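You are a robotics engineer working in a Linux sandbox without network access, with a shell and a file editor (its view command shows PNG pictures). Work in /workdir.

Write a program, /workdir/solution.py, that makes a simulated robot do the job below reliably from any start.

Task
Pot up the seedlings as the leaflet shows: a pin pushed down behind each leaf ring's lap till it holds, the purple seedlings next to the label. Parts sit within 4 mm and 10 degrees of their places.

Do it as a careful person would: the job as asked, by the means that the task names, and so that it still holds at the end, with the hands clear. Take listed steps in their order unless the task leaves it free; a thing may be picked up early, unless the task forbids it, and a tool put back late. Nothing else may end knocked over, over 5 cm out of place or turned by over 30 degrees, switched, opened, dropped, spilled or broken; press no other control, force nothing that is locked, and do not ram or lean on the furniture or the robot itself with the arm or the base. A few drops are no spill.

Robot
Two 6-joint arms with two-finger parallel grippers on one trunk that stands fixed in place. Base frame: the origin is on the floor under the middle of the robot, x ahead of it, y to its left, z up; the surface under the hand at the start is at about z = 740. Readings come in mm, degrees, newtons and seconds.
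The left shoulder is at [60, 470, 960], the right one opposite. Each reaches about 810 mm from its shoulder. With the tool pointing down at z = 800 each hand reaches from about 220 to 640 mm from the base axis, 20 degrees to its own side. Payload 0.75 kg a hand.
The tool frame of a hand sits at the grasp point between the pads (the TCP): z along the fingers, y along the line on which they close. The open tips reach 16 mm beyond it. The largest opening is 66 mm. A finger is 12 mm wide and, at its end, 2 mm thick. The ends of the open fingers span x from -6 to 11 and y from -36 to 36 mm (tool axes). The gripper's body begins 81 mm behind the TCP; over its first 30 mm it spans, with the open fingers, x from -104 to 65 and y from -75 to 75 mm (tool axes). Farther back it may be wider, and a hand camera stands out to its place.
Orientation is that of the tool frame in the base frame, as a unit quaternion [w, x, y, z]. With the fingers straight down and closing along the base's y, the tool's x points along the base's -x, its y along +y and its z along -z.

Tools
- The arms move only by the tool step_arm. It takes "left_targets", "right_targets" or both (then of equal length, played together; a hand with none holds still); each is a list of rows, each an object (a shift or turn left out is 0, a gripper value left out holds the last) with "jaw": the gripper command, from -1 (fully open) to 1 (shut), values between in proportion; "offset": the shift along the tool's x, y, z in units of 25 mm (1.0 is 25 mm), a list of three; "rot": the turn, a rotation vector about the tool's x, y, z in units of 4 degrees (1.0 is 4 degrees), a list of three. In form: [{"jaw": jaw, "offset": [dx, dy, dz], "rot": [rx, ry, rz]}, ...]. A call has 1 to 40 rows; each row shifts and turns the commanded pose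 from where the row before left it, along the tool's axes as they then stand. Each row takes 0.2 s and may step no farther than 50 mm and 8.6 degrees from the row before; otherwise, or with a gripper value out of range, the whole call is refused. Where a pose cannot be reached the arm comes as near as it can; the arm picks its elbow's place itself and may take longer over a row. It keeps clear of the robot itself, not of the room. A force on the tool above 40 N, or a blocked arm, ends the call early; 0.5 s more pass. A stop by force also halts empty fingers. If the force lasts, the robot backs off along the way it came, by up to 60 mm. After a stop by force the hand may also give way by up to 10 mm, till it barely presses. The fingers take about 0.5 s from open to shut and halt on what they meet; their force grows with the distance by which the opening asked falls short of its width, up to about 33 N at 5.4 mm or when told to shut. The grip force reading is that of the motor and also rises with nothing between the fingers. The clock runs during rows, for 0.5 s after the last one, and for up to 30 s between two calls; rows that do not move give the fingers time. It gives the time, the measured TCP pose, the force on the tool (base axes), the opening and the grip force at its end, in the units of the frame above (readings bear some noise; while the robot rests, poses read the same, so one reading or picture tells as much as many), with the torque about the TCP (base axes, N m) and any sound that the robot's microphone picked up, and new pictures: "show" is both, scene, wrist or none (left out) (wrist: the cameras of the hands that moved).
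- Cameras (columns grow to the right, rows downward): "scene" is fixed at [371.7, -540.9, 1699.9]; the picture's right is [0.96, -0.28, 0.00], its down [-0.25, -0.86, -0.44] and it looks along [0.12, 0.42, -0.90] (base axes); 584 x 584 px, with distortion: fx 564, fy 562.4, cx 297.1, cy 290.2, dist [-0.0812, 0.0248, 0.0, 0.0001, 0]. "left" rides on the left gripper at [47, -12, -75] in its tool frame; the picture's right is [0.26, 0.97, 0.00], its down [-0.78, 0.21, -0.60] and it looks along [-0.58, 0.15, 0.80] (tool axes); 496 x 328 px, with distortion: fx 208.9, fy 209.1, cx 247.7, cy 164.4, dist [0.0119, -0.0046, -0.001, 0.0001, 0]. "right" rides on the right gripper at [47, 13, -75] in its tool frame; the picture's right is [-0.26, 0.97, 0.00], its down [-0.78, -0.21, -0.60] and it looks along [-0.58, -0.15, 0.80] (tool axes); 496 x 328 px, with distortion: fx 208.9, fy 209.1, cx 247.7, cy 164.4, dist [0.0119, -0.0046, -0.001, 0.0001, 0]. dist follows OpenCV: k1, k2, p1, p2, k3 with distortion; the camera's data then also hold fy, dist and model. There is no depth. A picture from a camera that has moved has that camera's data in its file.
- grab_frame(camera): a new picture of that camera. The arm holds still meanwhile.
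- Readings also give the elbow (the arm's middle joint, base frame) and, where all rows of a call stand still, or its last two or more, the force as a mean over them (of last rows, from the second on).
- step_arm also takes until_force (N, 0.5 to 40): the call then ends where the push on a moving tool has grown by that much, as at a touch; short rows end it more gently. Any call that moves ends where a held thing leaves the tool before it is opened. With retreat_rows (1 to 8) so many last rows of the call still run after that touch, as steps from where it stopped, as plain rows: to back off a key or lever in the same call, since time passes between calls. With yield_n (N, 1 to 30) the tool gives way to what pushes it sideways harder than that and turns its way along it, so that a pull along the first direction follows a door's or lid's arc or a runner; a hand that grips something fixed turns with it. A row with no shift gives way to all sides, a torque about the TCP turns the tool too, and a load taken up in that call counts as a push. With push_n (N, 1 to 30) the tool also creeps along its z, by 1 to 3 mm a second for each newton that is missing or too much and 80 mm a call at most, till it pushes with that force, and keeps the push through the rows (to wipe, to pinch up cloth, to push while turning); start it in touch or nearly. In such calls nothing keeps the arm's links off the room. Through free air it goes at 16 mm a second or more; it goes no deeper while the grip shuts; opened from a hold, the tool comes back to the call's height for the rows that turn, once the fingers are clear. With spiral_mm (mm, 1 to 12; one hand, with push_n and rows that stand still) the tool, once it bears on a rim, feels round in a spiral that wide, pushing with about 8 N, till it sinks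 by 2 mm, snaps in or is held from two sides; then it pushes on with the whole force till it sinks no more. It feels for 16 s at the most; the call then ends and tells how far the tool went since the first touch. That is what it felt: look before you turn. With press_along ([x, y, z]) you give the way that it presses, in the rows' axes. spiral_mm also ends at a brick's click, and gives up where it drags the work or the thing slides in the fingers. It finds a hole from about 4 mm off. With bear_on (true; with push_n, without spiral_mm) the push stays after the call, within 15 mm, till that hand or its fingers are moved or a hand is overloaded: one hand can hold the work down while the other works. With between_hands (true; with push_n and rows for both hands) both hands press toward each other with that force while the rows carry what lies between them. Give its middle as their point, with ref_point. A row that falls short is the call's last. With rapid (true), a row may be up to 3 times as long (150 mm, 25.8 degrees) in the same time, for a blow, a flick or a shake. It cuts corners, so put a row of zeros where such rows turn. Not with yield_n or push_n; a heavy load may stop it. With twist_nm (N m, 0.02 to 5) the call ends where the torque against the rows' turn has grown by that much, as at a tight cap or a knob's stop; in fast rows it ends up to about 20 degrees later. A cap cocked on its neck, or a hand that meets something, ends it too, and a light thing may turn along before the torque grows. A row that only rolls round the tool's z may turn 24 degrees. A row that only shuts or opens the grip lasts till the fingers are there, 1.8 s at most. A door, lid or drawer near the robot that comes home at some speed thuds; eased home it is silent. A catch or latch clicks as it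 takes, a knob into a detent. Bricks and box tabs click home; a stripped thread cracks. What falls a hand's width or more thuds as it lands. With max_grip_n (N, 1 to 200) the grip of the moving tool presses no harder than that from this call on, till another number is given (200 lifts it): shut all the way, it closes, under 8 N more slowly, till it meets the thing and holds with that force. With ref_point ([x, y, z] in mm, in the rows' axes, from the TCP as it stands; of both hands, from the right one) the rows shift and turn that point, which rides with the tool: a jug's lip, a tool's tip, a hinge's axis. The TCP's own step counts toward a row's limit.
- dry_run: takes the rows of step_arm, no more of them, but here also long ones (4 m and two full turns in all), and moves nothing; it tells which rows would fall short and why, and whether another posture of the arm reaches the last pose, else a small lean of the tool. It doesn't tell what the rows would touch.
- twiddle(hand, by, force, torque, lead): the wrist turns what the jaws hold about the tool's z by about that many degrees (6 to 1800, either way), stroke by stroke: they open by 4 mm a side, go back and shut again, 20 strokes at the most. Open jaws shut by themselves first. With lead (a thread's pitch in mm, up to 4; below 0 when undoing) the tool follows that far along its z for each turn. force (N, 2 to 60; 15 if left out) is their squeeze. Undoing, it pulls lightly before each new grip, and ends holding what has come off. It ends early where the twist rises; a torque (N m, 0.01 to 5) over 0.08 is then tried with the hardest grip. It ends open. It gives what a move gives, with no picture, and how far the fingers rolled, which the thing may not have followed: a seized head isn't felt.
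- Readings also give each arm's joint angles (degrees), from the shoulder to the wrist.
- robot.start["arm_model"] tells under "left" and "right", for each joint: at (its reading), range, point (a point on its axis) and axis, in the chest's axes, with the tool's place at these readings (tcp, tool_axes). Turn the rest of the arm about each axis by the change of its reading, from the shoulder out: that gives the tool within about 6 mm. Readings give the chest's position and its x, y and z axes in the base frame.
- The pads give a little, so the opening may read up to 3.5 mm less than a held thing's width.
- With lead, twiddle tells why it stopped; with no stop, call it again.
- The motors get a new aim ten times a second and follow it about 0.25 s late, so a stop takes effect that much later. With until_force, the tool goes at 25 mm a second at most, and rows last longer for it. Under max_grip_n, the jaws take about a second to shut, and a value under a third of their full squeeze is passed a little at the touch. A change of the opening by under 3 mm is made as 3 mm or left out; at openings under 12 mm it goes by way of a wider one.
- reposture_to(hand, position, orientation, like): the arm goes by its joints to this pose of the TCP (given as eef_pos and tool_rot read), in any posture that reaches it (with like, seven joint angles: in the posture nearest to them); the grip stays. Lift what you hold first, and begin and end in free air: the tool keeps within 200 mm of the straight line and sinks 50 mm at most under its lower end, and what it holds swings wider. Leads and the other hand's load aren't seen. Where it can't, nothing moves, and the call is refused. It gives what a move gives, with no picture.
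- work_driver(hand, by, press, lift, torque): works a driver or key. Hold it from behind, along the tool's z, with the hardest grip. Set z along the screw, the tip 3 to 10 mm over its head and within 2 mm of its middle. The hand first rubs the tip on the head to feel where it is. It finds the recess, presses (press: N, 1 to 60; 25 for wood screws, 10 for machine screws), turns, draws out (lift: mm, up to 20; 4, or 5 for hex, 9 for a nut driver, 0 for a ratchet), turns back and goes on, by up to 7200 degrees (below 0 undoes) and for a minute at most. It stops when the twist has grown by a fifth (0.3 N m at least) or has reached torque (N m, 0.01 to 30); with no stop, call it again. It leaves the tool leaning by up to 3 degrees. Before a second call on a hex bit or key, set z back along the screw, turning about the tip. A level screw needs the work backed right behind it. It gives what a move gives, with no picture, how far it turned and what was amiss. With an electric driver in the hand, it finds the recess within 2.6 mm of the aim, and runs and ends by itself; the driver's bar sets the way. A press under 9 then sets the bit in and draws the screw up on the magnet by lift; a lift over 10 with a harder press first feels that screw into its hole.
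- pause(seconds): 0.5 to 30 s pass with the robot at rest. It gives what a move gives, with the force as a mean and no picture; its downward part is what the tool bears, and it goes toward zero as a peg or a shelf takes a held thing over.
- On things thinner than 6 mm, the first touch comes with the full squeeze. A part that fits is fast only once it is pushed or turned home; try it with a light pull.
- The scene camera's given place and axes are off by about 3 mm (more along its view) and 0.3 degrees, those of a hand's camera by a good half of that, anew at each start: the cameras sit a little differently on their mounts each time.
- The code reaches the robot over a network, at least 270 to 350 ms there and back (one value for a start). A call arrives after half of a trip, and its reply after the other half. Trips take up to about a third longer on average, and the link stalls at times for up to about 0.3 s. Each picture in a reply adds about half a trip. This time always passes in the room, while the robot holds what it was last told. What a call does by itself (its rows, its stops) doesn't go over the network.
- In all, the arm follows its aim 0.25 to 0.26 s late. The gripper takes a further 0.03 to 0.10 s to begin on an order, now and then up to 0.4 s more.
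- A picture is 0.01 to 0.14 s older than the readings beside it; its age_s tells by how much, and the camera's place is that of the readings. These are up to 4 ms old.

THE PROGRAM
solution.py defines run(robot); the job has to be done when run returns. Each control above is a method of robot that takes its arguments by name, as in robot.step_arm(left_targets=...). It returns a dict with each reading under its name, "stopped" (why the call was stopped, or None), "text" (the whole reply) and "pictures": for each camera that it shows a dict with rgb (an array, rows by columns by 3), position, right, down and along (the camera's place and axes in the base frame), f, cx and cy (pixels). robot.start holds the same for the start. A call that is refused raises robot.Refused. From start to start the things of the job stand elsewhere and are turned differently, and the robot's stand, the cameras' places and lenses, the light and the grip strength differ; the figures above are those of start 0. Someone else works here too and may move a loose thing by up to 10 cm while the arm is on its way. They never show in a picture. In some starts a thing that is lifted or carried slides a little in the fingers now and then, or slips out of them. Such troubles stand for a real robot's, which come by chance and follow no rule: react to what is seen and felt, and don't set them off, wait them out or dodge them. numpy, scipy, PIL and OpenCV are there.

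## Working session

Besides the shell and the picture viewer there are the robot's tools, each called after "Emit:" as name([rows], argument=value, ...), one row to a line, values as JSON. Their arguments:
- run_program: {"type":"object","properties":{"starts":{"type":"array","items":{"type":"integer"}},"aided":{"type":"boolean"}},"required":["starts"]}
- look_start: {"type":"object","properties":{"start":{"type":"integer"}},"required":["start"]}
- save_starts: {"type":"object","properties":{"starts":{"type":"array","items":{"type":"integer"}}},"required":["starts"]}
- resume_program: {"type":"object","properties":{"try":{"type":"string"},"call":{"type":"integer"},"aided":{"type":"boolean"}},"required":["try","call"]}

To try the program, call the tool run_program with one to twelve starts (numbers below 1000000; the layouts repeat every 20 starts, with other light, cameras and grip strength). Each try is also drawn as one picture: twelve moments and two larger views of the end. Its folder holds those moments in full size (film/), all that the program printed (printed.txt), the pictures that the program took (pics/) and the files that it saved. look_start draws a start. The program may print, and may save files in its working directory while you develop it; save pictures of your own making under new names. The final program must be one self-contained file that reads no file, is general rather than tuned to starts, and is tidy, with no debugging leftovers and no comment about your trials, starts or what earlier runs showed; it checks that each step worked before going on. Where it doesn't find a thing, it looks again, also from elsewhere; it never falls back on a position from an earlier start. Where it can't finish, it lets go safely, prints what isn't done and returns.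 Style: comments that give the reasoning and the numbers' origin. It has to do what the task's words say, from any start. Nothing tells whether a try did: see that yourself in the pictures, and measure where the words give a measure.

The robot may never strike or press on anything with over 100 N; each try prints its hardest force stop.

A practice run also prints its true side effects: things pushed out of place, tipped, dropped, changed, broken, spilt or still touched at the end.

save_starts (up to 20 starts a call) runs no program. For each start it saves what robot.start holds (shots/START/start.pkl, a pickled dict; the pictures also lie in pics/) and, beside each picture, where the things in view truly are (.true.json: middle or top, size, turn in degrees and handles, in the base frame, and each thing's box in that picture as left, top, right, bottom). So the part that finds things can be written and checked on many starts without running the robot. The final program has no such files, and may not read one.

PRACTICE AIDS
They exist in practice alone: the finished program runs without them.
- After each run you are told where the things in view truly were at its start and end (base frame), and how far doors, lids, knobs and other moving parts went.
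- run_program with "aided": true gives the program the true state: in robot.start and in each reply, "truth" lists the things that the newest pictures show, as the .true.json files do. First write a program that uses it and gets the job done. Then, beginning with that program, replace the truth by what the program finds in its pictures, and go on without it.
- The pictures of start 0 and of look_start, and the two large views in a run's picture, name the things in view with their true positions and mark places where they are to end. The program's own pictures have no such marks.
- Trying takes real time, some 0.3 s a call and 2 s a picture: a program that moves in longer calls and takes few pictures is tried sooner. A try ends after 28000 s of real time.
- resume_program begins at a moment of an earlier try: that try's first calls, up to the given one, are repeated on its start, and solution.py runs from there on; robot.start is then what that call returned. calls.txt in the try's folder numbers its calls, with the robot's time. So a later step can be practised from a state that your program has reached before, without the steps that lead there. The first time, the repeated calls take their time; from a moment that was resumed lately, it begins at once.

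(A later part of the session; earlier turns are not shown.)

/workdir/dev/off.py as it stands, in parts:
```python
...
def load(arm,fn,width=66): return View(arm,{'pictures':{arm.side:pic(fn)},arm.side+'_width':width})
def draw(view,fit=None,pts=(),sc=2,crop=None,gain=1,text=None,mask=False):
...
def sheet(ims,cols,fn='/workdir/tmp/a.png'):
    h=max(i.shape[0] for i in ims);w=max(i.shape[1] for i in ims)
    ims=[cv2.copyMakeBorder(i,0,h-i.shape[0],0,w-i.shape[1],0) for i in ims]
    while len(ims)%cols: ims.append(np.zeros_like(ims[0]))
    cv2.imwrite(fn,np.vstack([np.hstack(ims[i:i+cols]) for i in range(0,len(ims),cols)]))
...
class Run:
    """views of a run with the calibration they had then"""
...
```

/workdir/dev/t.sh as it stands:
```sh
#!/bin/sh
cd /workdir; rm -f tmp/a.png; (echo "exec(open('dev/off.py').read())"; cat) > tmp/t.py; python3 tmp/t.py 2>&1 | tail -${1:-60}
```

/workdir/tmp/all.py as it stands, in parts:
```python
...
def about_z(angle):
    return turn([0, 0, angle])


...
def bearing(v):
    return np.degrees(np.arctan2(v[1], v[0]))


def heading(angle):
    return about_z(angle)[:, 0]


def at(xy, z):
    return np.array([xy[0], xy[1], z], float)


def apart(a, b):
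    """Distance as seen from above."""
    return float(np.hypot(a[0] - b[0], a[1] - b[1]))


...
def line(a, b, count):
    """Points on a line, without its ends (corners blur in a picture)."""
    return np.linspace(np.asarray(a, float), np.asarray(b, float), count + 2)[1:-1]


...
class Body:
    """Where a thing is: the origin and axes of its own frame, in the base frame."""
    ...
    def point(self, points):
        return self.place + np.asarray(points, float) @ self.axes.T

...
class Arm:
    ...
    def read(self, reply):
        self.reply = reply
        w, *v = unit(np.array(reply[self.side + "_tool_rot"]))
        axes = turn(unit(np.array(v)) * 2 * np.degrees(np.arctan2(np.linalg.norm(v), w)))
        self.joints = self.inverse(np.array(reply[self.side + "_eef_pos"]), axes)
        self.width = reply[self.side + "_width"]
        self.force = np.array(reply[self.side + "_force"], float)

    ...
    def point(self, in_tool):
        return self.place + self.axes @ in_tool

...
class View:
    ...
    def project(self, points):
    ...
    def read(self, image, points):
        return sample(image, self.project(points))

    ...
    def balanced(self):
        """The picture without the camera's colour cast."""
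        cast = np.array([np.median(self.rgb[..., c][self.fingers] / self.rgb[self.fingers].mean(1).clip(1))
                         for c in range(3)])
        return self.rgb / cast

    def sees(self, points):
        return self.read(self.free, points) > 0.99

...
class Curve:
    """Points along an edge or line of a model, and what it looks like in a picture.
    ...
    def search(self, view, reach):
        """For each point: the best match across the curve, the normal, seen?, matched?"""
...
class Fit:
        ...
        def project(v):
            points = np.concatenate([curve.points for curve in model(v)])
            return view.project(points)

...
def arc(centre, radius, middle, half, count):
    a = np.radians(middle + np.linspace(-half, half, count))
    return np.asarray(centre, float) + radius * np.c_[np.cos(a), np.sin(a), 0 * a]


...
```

View /workdir/tmp/a.png

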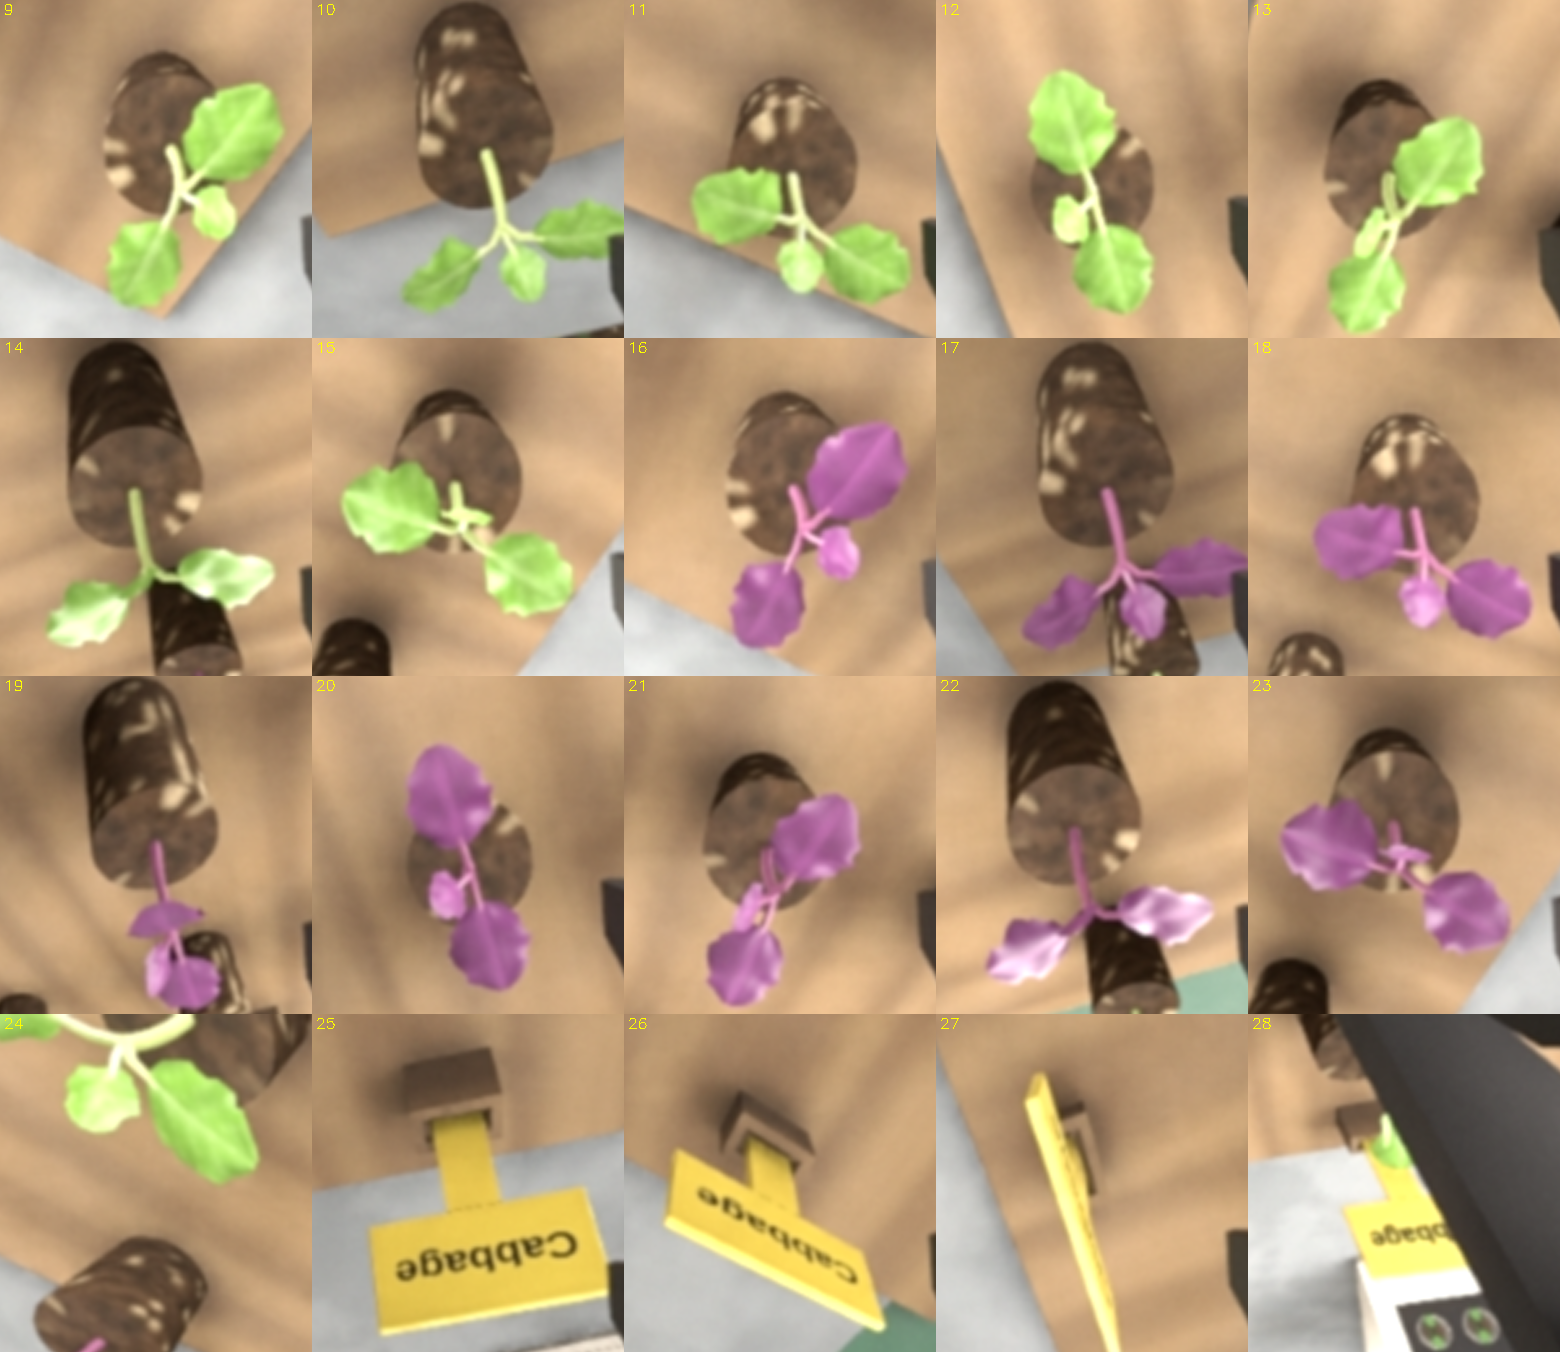

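```bash
cd /workdir && dev/t.sh <<'E'
R=Run('030_start0')
def masks(v):
    r,g,b=np.moveaxis(v.balanced(),2,0);s=r+g+b+30
    return (g-r)/s,(r+b-2*g)/s,(r-b)/s
def plug_curves(v,c,z0,z1,r0,r1):
    near=bearing(v.eye-c);d=apart(v.eye,c);half=np.degrees(np.arccos(min(r0/d,1)))
    C=[Curve(arc(at(c,z0),r0,near,half-15,14),v.light,'edge',8),Curve(arc(at(c,z1),r1,near+180,80,14),v.light,'edge',8)]
    for s in(-1,1): C.append(Curve(line(at(c,z0)+r0*heading(near+s*half),at(c,z1)+r1*heading(near+s*half),10),v.light,'edge',8))
    return C
for c,N in(((397.7,-396.7),(9,10,11,13,14,15)),((391.5,-316.5),(16,17,18,19,21,22,23))):
    c=at(c,0);V=[R[n] for n in N]
    for v in V:
        a,p,w=masks(v);v.free[cv2.dilate(((a>0.02)|(p>0.08)).astype(np.uint8),np.ones((5,5)))>0]=0
    x=np.array([0,0,748,790,14,15.])
    for reach in(5,4,3,2,2):
        F=[[k.search(v,reach) for k in plug_curves(v,c+[*x[:2],0],*x[2:])] for v in V]
        def res(x): return np.concatenate([((f[0]-v.project(k.points))*f[1]).sum(1)*f[3] for v,FF in zip(V,F) for k,f in zip(plug_curves(v,c+[*x[:2],0],*x[2:]),FF)])
        x=least_squares(res,x,loss='cauchy',f_scale=.5).x
    print('plug',x,np.abs(res(x)).mean())
    g=np.stack(np.meshgrid(np.arange(-28,29.),np.arange(-28,29.),np.arange(795,836.),indexing='ij'),-1)
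    P=g@about_z(-86).T+c+[*x[:2],0]
    V=[R[n] for n in N+((12,) if N[0]==9 else (20,))]
    vote=sum((v.read(cv2.dilate(((masks(v)[0]>0.0) if N[0]==9 else (masks(v)[1]>0.06)).astype(np.float32),np.ones((1,1))),P)>.4)|~v.sees(P) for v in V)
    H=vote>=len(V);from scipy.ndimage import label,binary_opening
    for nm,m in(('+y',g[...,1]>7),('-y',g[...,1]<-7),('small',(g[...,0]>3.5)&(abs(g[...,1])<7)),('stem',(g[...,2]<806))):
        q=g[H&m];print(nm,len(q),q.mean(0),q.min(0),q.max(0),np.linalg.lstsq(np.c_[q[:,:2]-q[:,:2].mean(0),np.ones(len(q))],q[:,2],rcond=None)[0])
    if N[0]==9: ims=[]
    for ax in(2,0,1): ims.append(cv2.resize(cv2.applyColorMap((np.clip(H.sum(ax)*30,0,255)).astype(np.uint8).T[::-1],cv2.COLORMAP_HOT),None,fx=5,fy=5,interpolation=0))
sheet(ims,6)
for f in sorted(glob.glob('runs/00[3-9]*/pics/*right.json')):
    c=json.load(open(f))
    if 'start10' in f and c['position'][0]>490: print(f,np.round(c['position']),np.round(c['along'],1))
E
```

```text
/workdir/tmp/t.py:7: RuntimeWarning: invalid value encountered in arccos
  near=bearing(v.eye-c);d=apart(v.eye,c);half=np.degrees(np.arccos(min(r0/d,1)))
plug [  3.84  -1.46 743.78 783.36  13.78  16.76] 0.3225445812864217
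+y 2663 [  0.13  15.12 816.4 ] [ -8.   8. 803.] [  9.  24. 831.] [  0.47   0.01 816.4 ]
-y 2304 [ -0.07 -14.98 817.91] [ -8. -24. 806.] [  8.  -8. 832.] [  0.47  -0.39 817.91]
small 263 [  5.67   1.71 818.65] [  4.  -3. 805.] [  9.   6. 827.] [  1.49   0.69 818.65]
stem 143 [  0.24   3.55 801.1 ] [ -4.  -1. 795.] [  4.  20. 805.] [  0.16   0.29 801.1 ]
plug [  3.4   -1.5  744.22 783.87  13.91  16.53] 0.3739266290014221
+y 1802 [  0.46  15.04 816.62] [ -7.   8. 808.] [  8.  24. 824.] [  0.08   0.14 816.62]
-y 1434 [  0.05 -14.49 817.91] [ -8. -24. 808.] [  8.  -8. 826.] [  0.08  -0.46 817.91]
small 278 [  5.64   1.82 818.22] [  4.  -3. 802.] [  9.   6. 825.] [  1.87   0.75 818.22]
stem 165 [  0.52   0.3  800.08] [ -2.  -2. 795.] [  4.   2. 805.] [  0.5   -0.39 800.08]
runs/006_start10/pics/005_right.json [ 568. -165.  873.] [ 0.9  0.  -0.5]
runs/006_start10/pics/007_right.json [ 578. -160.  866.] [ 0.9  0.  -0.5]
runs/006_start10/pics/010_right.json [ 570. -131.  865.] [ 0.9  0.  -0.5]
runs/006_start10/pics/012_right.json [ 576. -137.  888.] [ 0.9  0.  -0.5]
runs/006_start10/pics/015_right.json [ 575. -138.  889.] [ 0.9  0.  -0.5]
runs/006_start10/pics/017_right.json [ 576. -137.  897.] [ 0.9  0.  -0.5]
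runs/006_start10/pics/019_right.json [ 574. -131.  897.] [ 0.9  0.  -0.5]
runs/008_start10/pics/026_right.json [ 546. -306.  952.] [-0.4  0.4 -0.8]
runs/008_start10/pics/028_right.json [ 493. -321.  938.] [ 0.1  0.6 -0.8]
```

View /workdir/tmp/a.png

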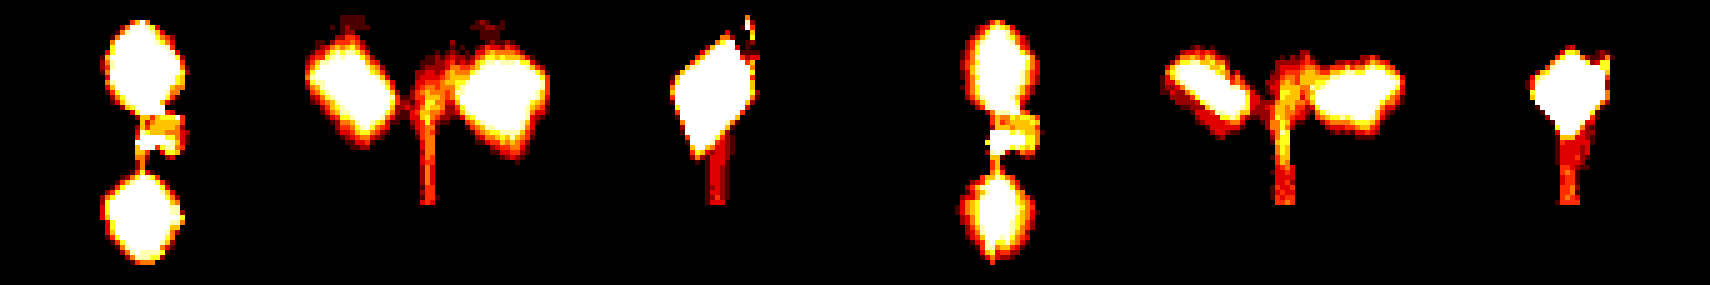

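```bash
cd /workdir && dev/t.sh <<'E'
R=Run('030_start0')
ims=[draw(R[n],sc=1.7,crop=(110,30,400,290),text=n,gain=1.2) for n in (28,29,30,31,45,46)]
im=cv2.imread('runs/008_start10/pics/026_right.png');ims.append(cv2.resize(im[30:200,200:390],None,fx=2.55,fy=2.55,interpolation=cv2.INTER_CUBIC))
sheet(ims,4)
E
```

```text
(no output)
```

View /workdir/tmp/a.png

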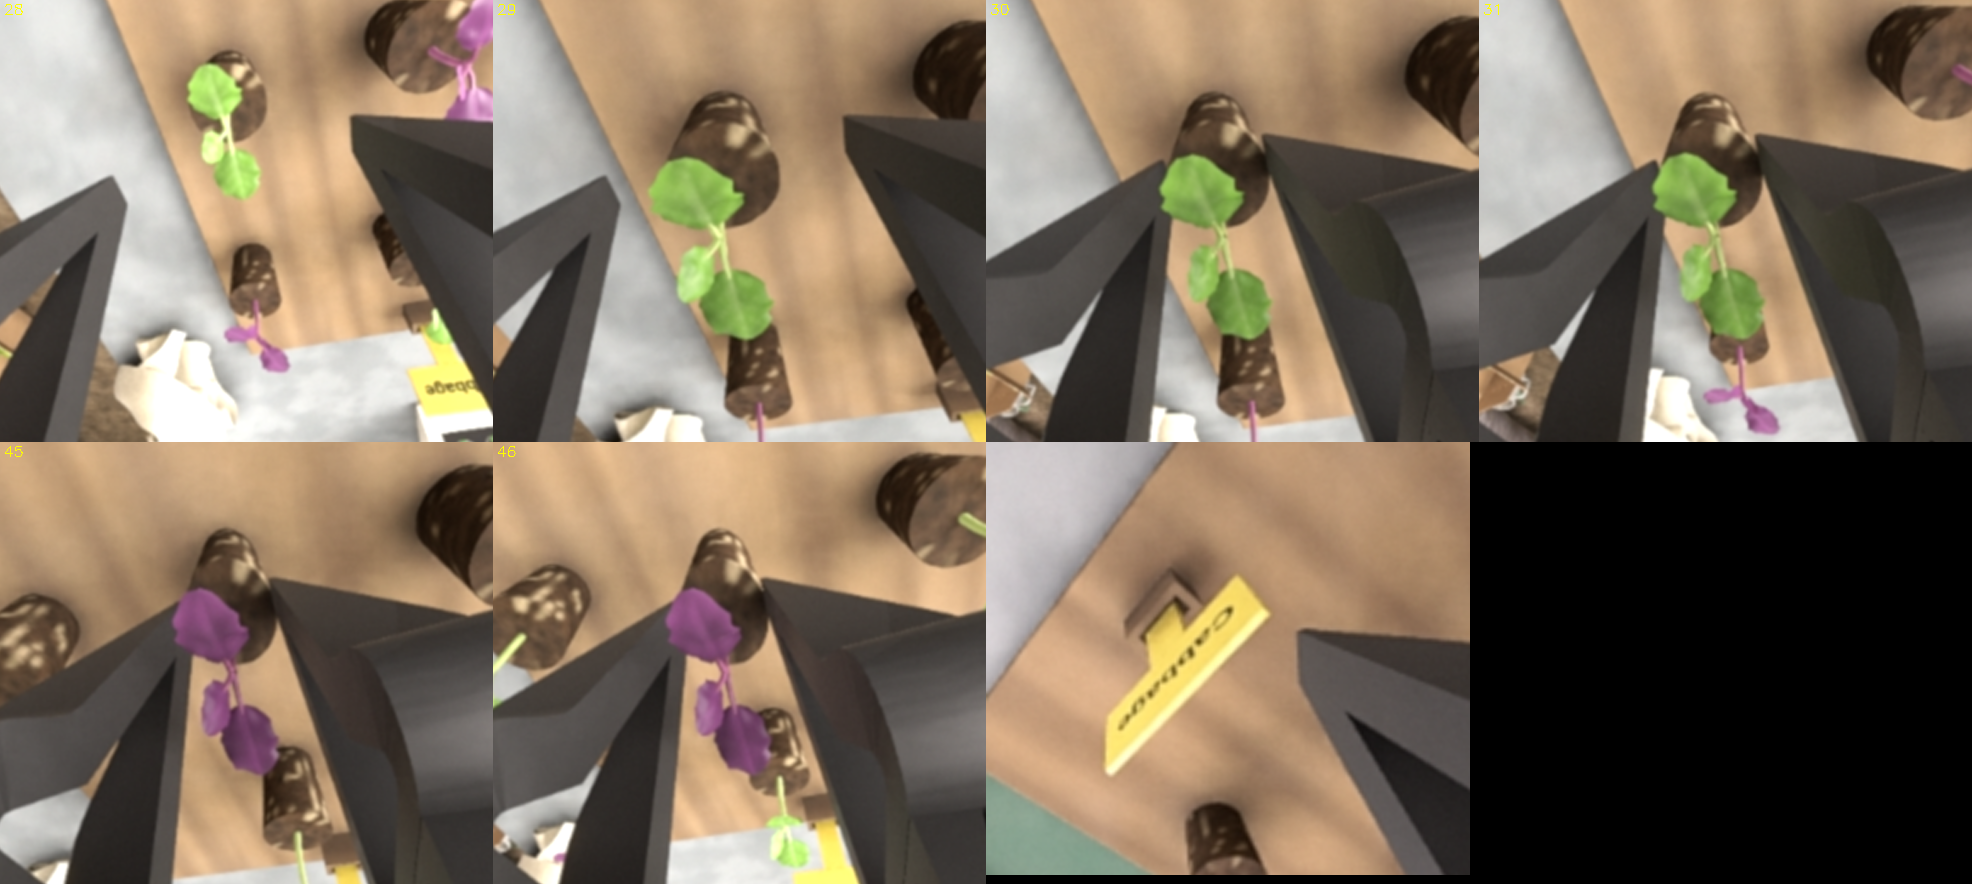

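```bash
cd /workdir && dev/t.sh <<'E'
R=Run('030_start0')
def tint(v,col):
    r,g,b=np.moveaxis(v.balanced(),2,0);ar=(cv2.GaussianBlur(v.rgb.mean(2),(0,0),6)+25)/100
    return (np.minimum(g-r,r-b) if col=='green' else np.minimum(r,b)-g)/ar
S=[(R[n],Body([397.7+3.84,-396.7-1.46,783.6],about_z(-86)),'green') for n in range(9,16)]+[(R[n],Body([391.5+3.4,-316.5-1.5,783.9],about_z(-86)),'purple') for n in range(16,24)]
I=[tint(v,c) for v,b,c in S]
def ell(p,n=24):
    a=np.linspace(0,2*np.pi,n,endpoint=False);x,y=p[3]*np.cos(a),p[4]*np.sin(a);return p[:3]+np.c_[x,y,p[5]*x+p[6]*y]
P=[]
for p in([0.3,15,33,7.5,9,0,.15],[0,-14.7,34.3,7.3,8.5,0,-.6],[5.7,1.7,38,3,4.5,1.2,0]):
    p=np.array(p,float)
    for reach in(5,4,3,2,2):
        F=[Curve(b.point(ell(p)),im,'rise',6).search(v,reach) for (v,b,c),im in zip(S,I)]
        F2=[Curve(b.point(ell(p)),im,'fall',6).search(v,reach) for (v,b,c),im in zip(S,I)]
        n1,n2=sum(f[3].sum() for f in F),sum(f[3].sum() for f in F2)
        if n2>n1: F=F2
        def res(p): return np.concatenate([((f[0]-v.project(b.point(ell(p))))*f[1]).sum(1)*f[3] for (v,b,c),f in zip(S,F)])
        p=least_squares(res,p,loss='cauchy',f_scale=.7).x
    print(p,n1,n2,np.abs(res(p)).mean());P.append(p)
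ims=[]
for v,b,c in S[::2]:
    u=v.project(b.point([0,0,15]));ims.append(draw(v,pts=[b.point(ell(p)) for p in P],sc=3,crop=(u[0]-50,max(u[1]-55,0),u[0]+50,u[1]+55)))
# label
def lab(x):
    w,sw,z0,z1,zh=x[4:9];b=Body([x[0],x[1],0],about_z(x[2]))
    pts=np.array([[sw,0,zh],[sw,0,z0],[w,0,z0],[w,0,z1],[-w,0,z1],[-w,0,z0],[-sw,0,z0],[-sw,0,zh]]);return [b.point(line(a,c,10)) for a,c in zip(pts,pts[1:])]
V=[R[n] for n in(24,25,26,27,28)];V=[v for v in V if v.sees([597,-283,800.])>0][:4];print([v.n for v in V])
x=np.array([597,-283.5,-86,0,28,6,799,826,768.])
def yel(v):
    r,g,b=np.moveaxis(v.balanced(),2,0);return (g-b)/(r+g+b+30)*300
Y=[yel(v) for v in V]
for reach in(9,7,5,3,2,2):
    F=[[Curve(c,y,'edge',8).search(v,reach) for c in lab(x)] for v,y in zip(V,Y)]
    def res(x): return np.concatenate([((f[0]-v.project(c))*f[1]).sum(1)*f[3] for v,FF in zip(V,F) for c,f in zip(lab(x),FF)]+[[x[3],x[8]-768]])
    x=least_squares(res,x,loss='cauchy',f_scale=.7).x
print(x)
for v in V:
    u=v.project([x[0],x[1],795]);ims.append(draw(v,pts=lab(x),sc=2.5,crop=(u[0]-60,max(u[1]-66,0),u[0]+60,u[1]+66)))
sheet(ims,6)
E
```

```text
[ 0.03 14.89 33.95  8.39  9.07 -0.04  0.28] 0 318 0.46082654180784444
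[  0.07 -15.02  34.74   8.04   8.95  -0.01  -0.34] 0 335 0.6143314277568057
[ 5.58  1.82 35.15  3.4   4.66  1.52  0.3 ] 28 259 0.4030103899400015
Traceback (most recent call last):
  File "/workdir/tmp/t.py", line 28, in <module>
    V=[R[n] for n in(24,25,26,27,28)];V=[v for v in V if v.sees([597,-283,800.])>0][:4];print([v.n for v in V])
                                                         ~~~~~~^^^^^^^^^^^^^^^^^
  File "/workdir/tmp/all.py", line 544, in sees
    return self.read(self.free, points) > 0.99
           ~~~~~~~~~^^^^^^^^^^^^^^^^^^^
  File "/workdir/tmp/all.py", line 503, in read
    return sample(image, self.project(points))
  File "/workdir/tmp/all.py", line 448, in sample
    return map_coordinates(image, [pixels[..., 1], pixels[..., 0]], order=1, mode="nearest")
RuntimeError: input and output rank must be > 0
```

View /workdir/tmp/a.png

```text
The path /workdir/tmp/a.png does not exist. Please provide a valid path.
```

```bash
cd /workdir && sed -i 's/V=\[R\[n\] for n in(24,25,26,27,28)\].*/V=[R[n] for n in(25,26,27)]/' tmp/t.py && python3 tmp/t.py | tail -1
```

```text
[ 596.66 -281.34  -86.49    0.     27.63    7.1   795.27  828.96  768.  ]
```

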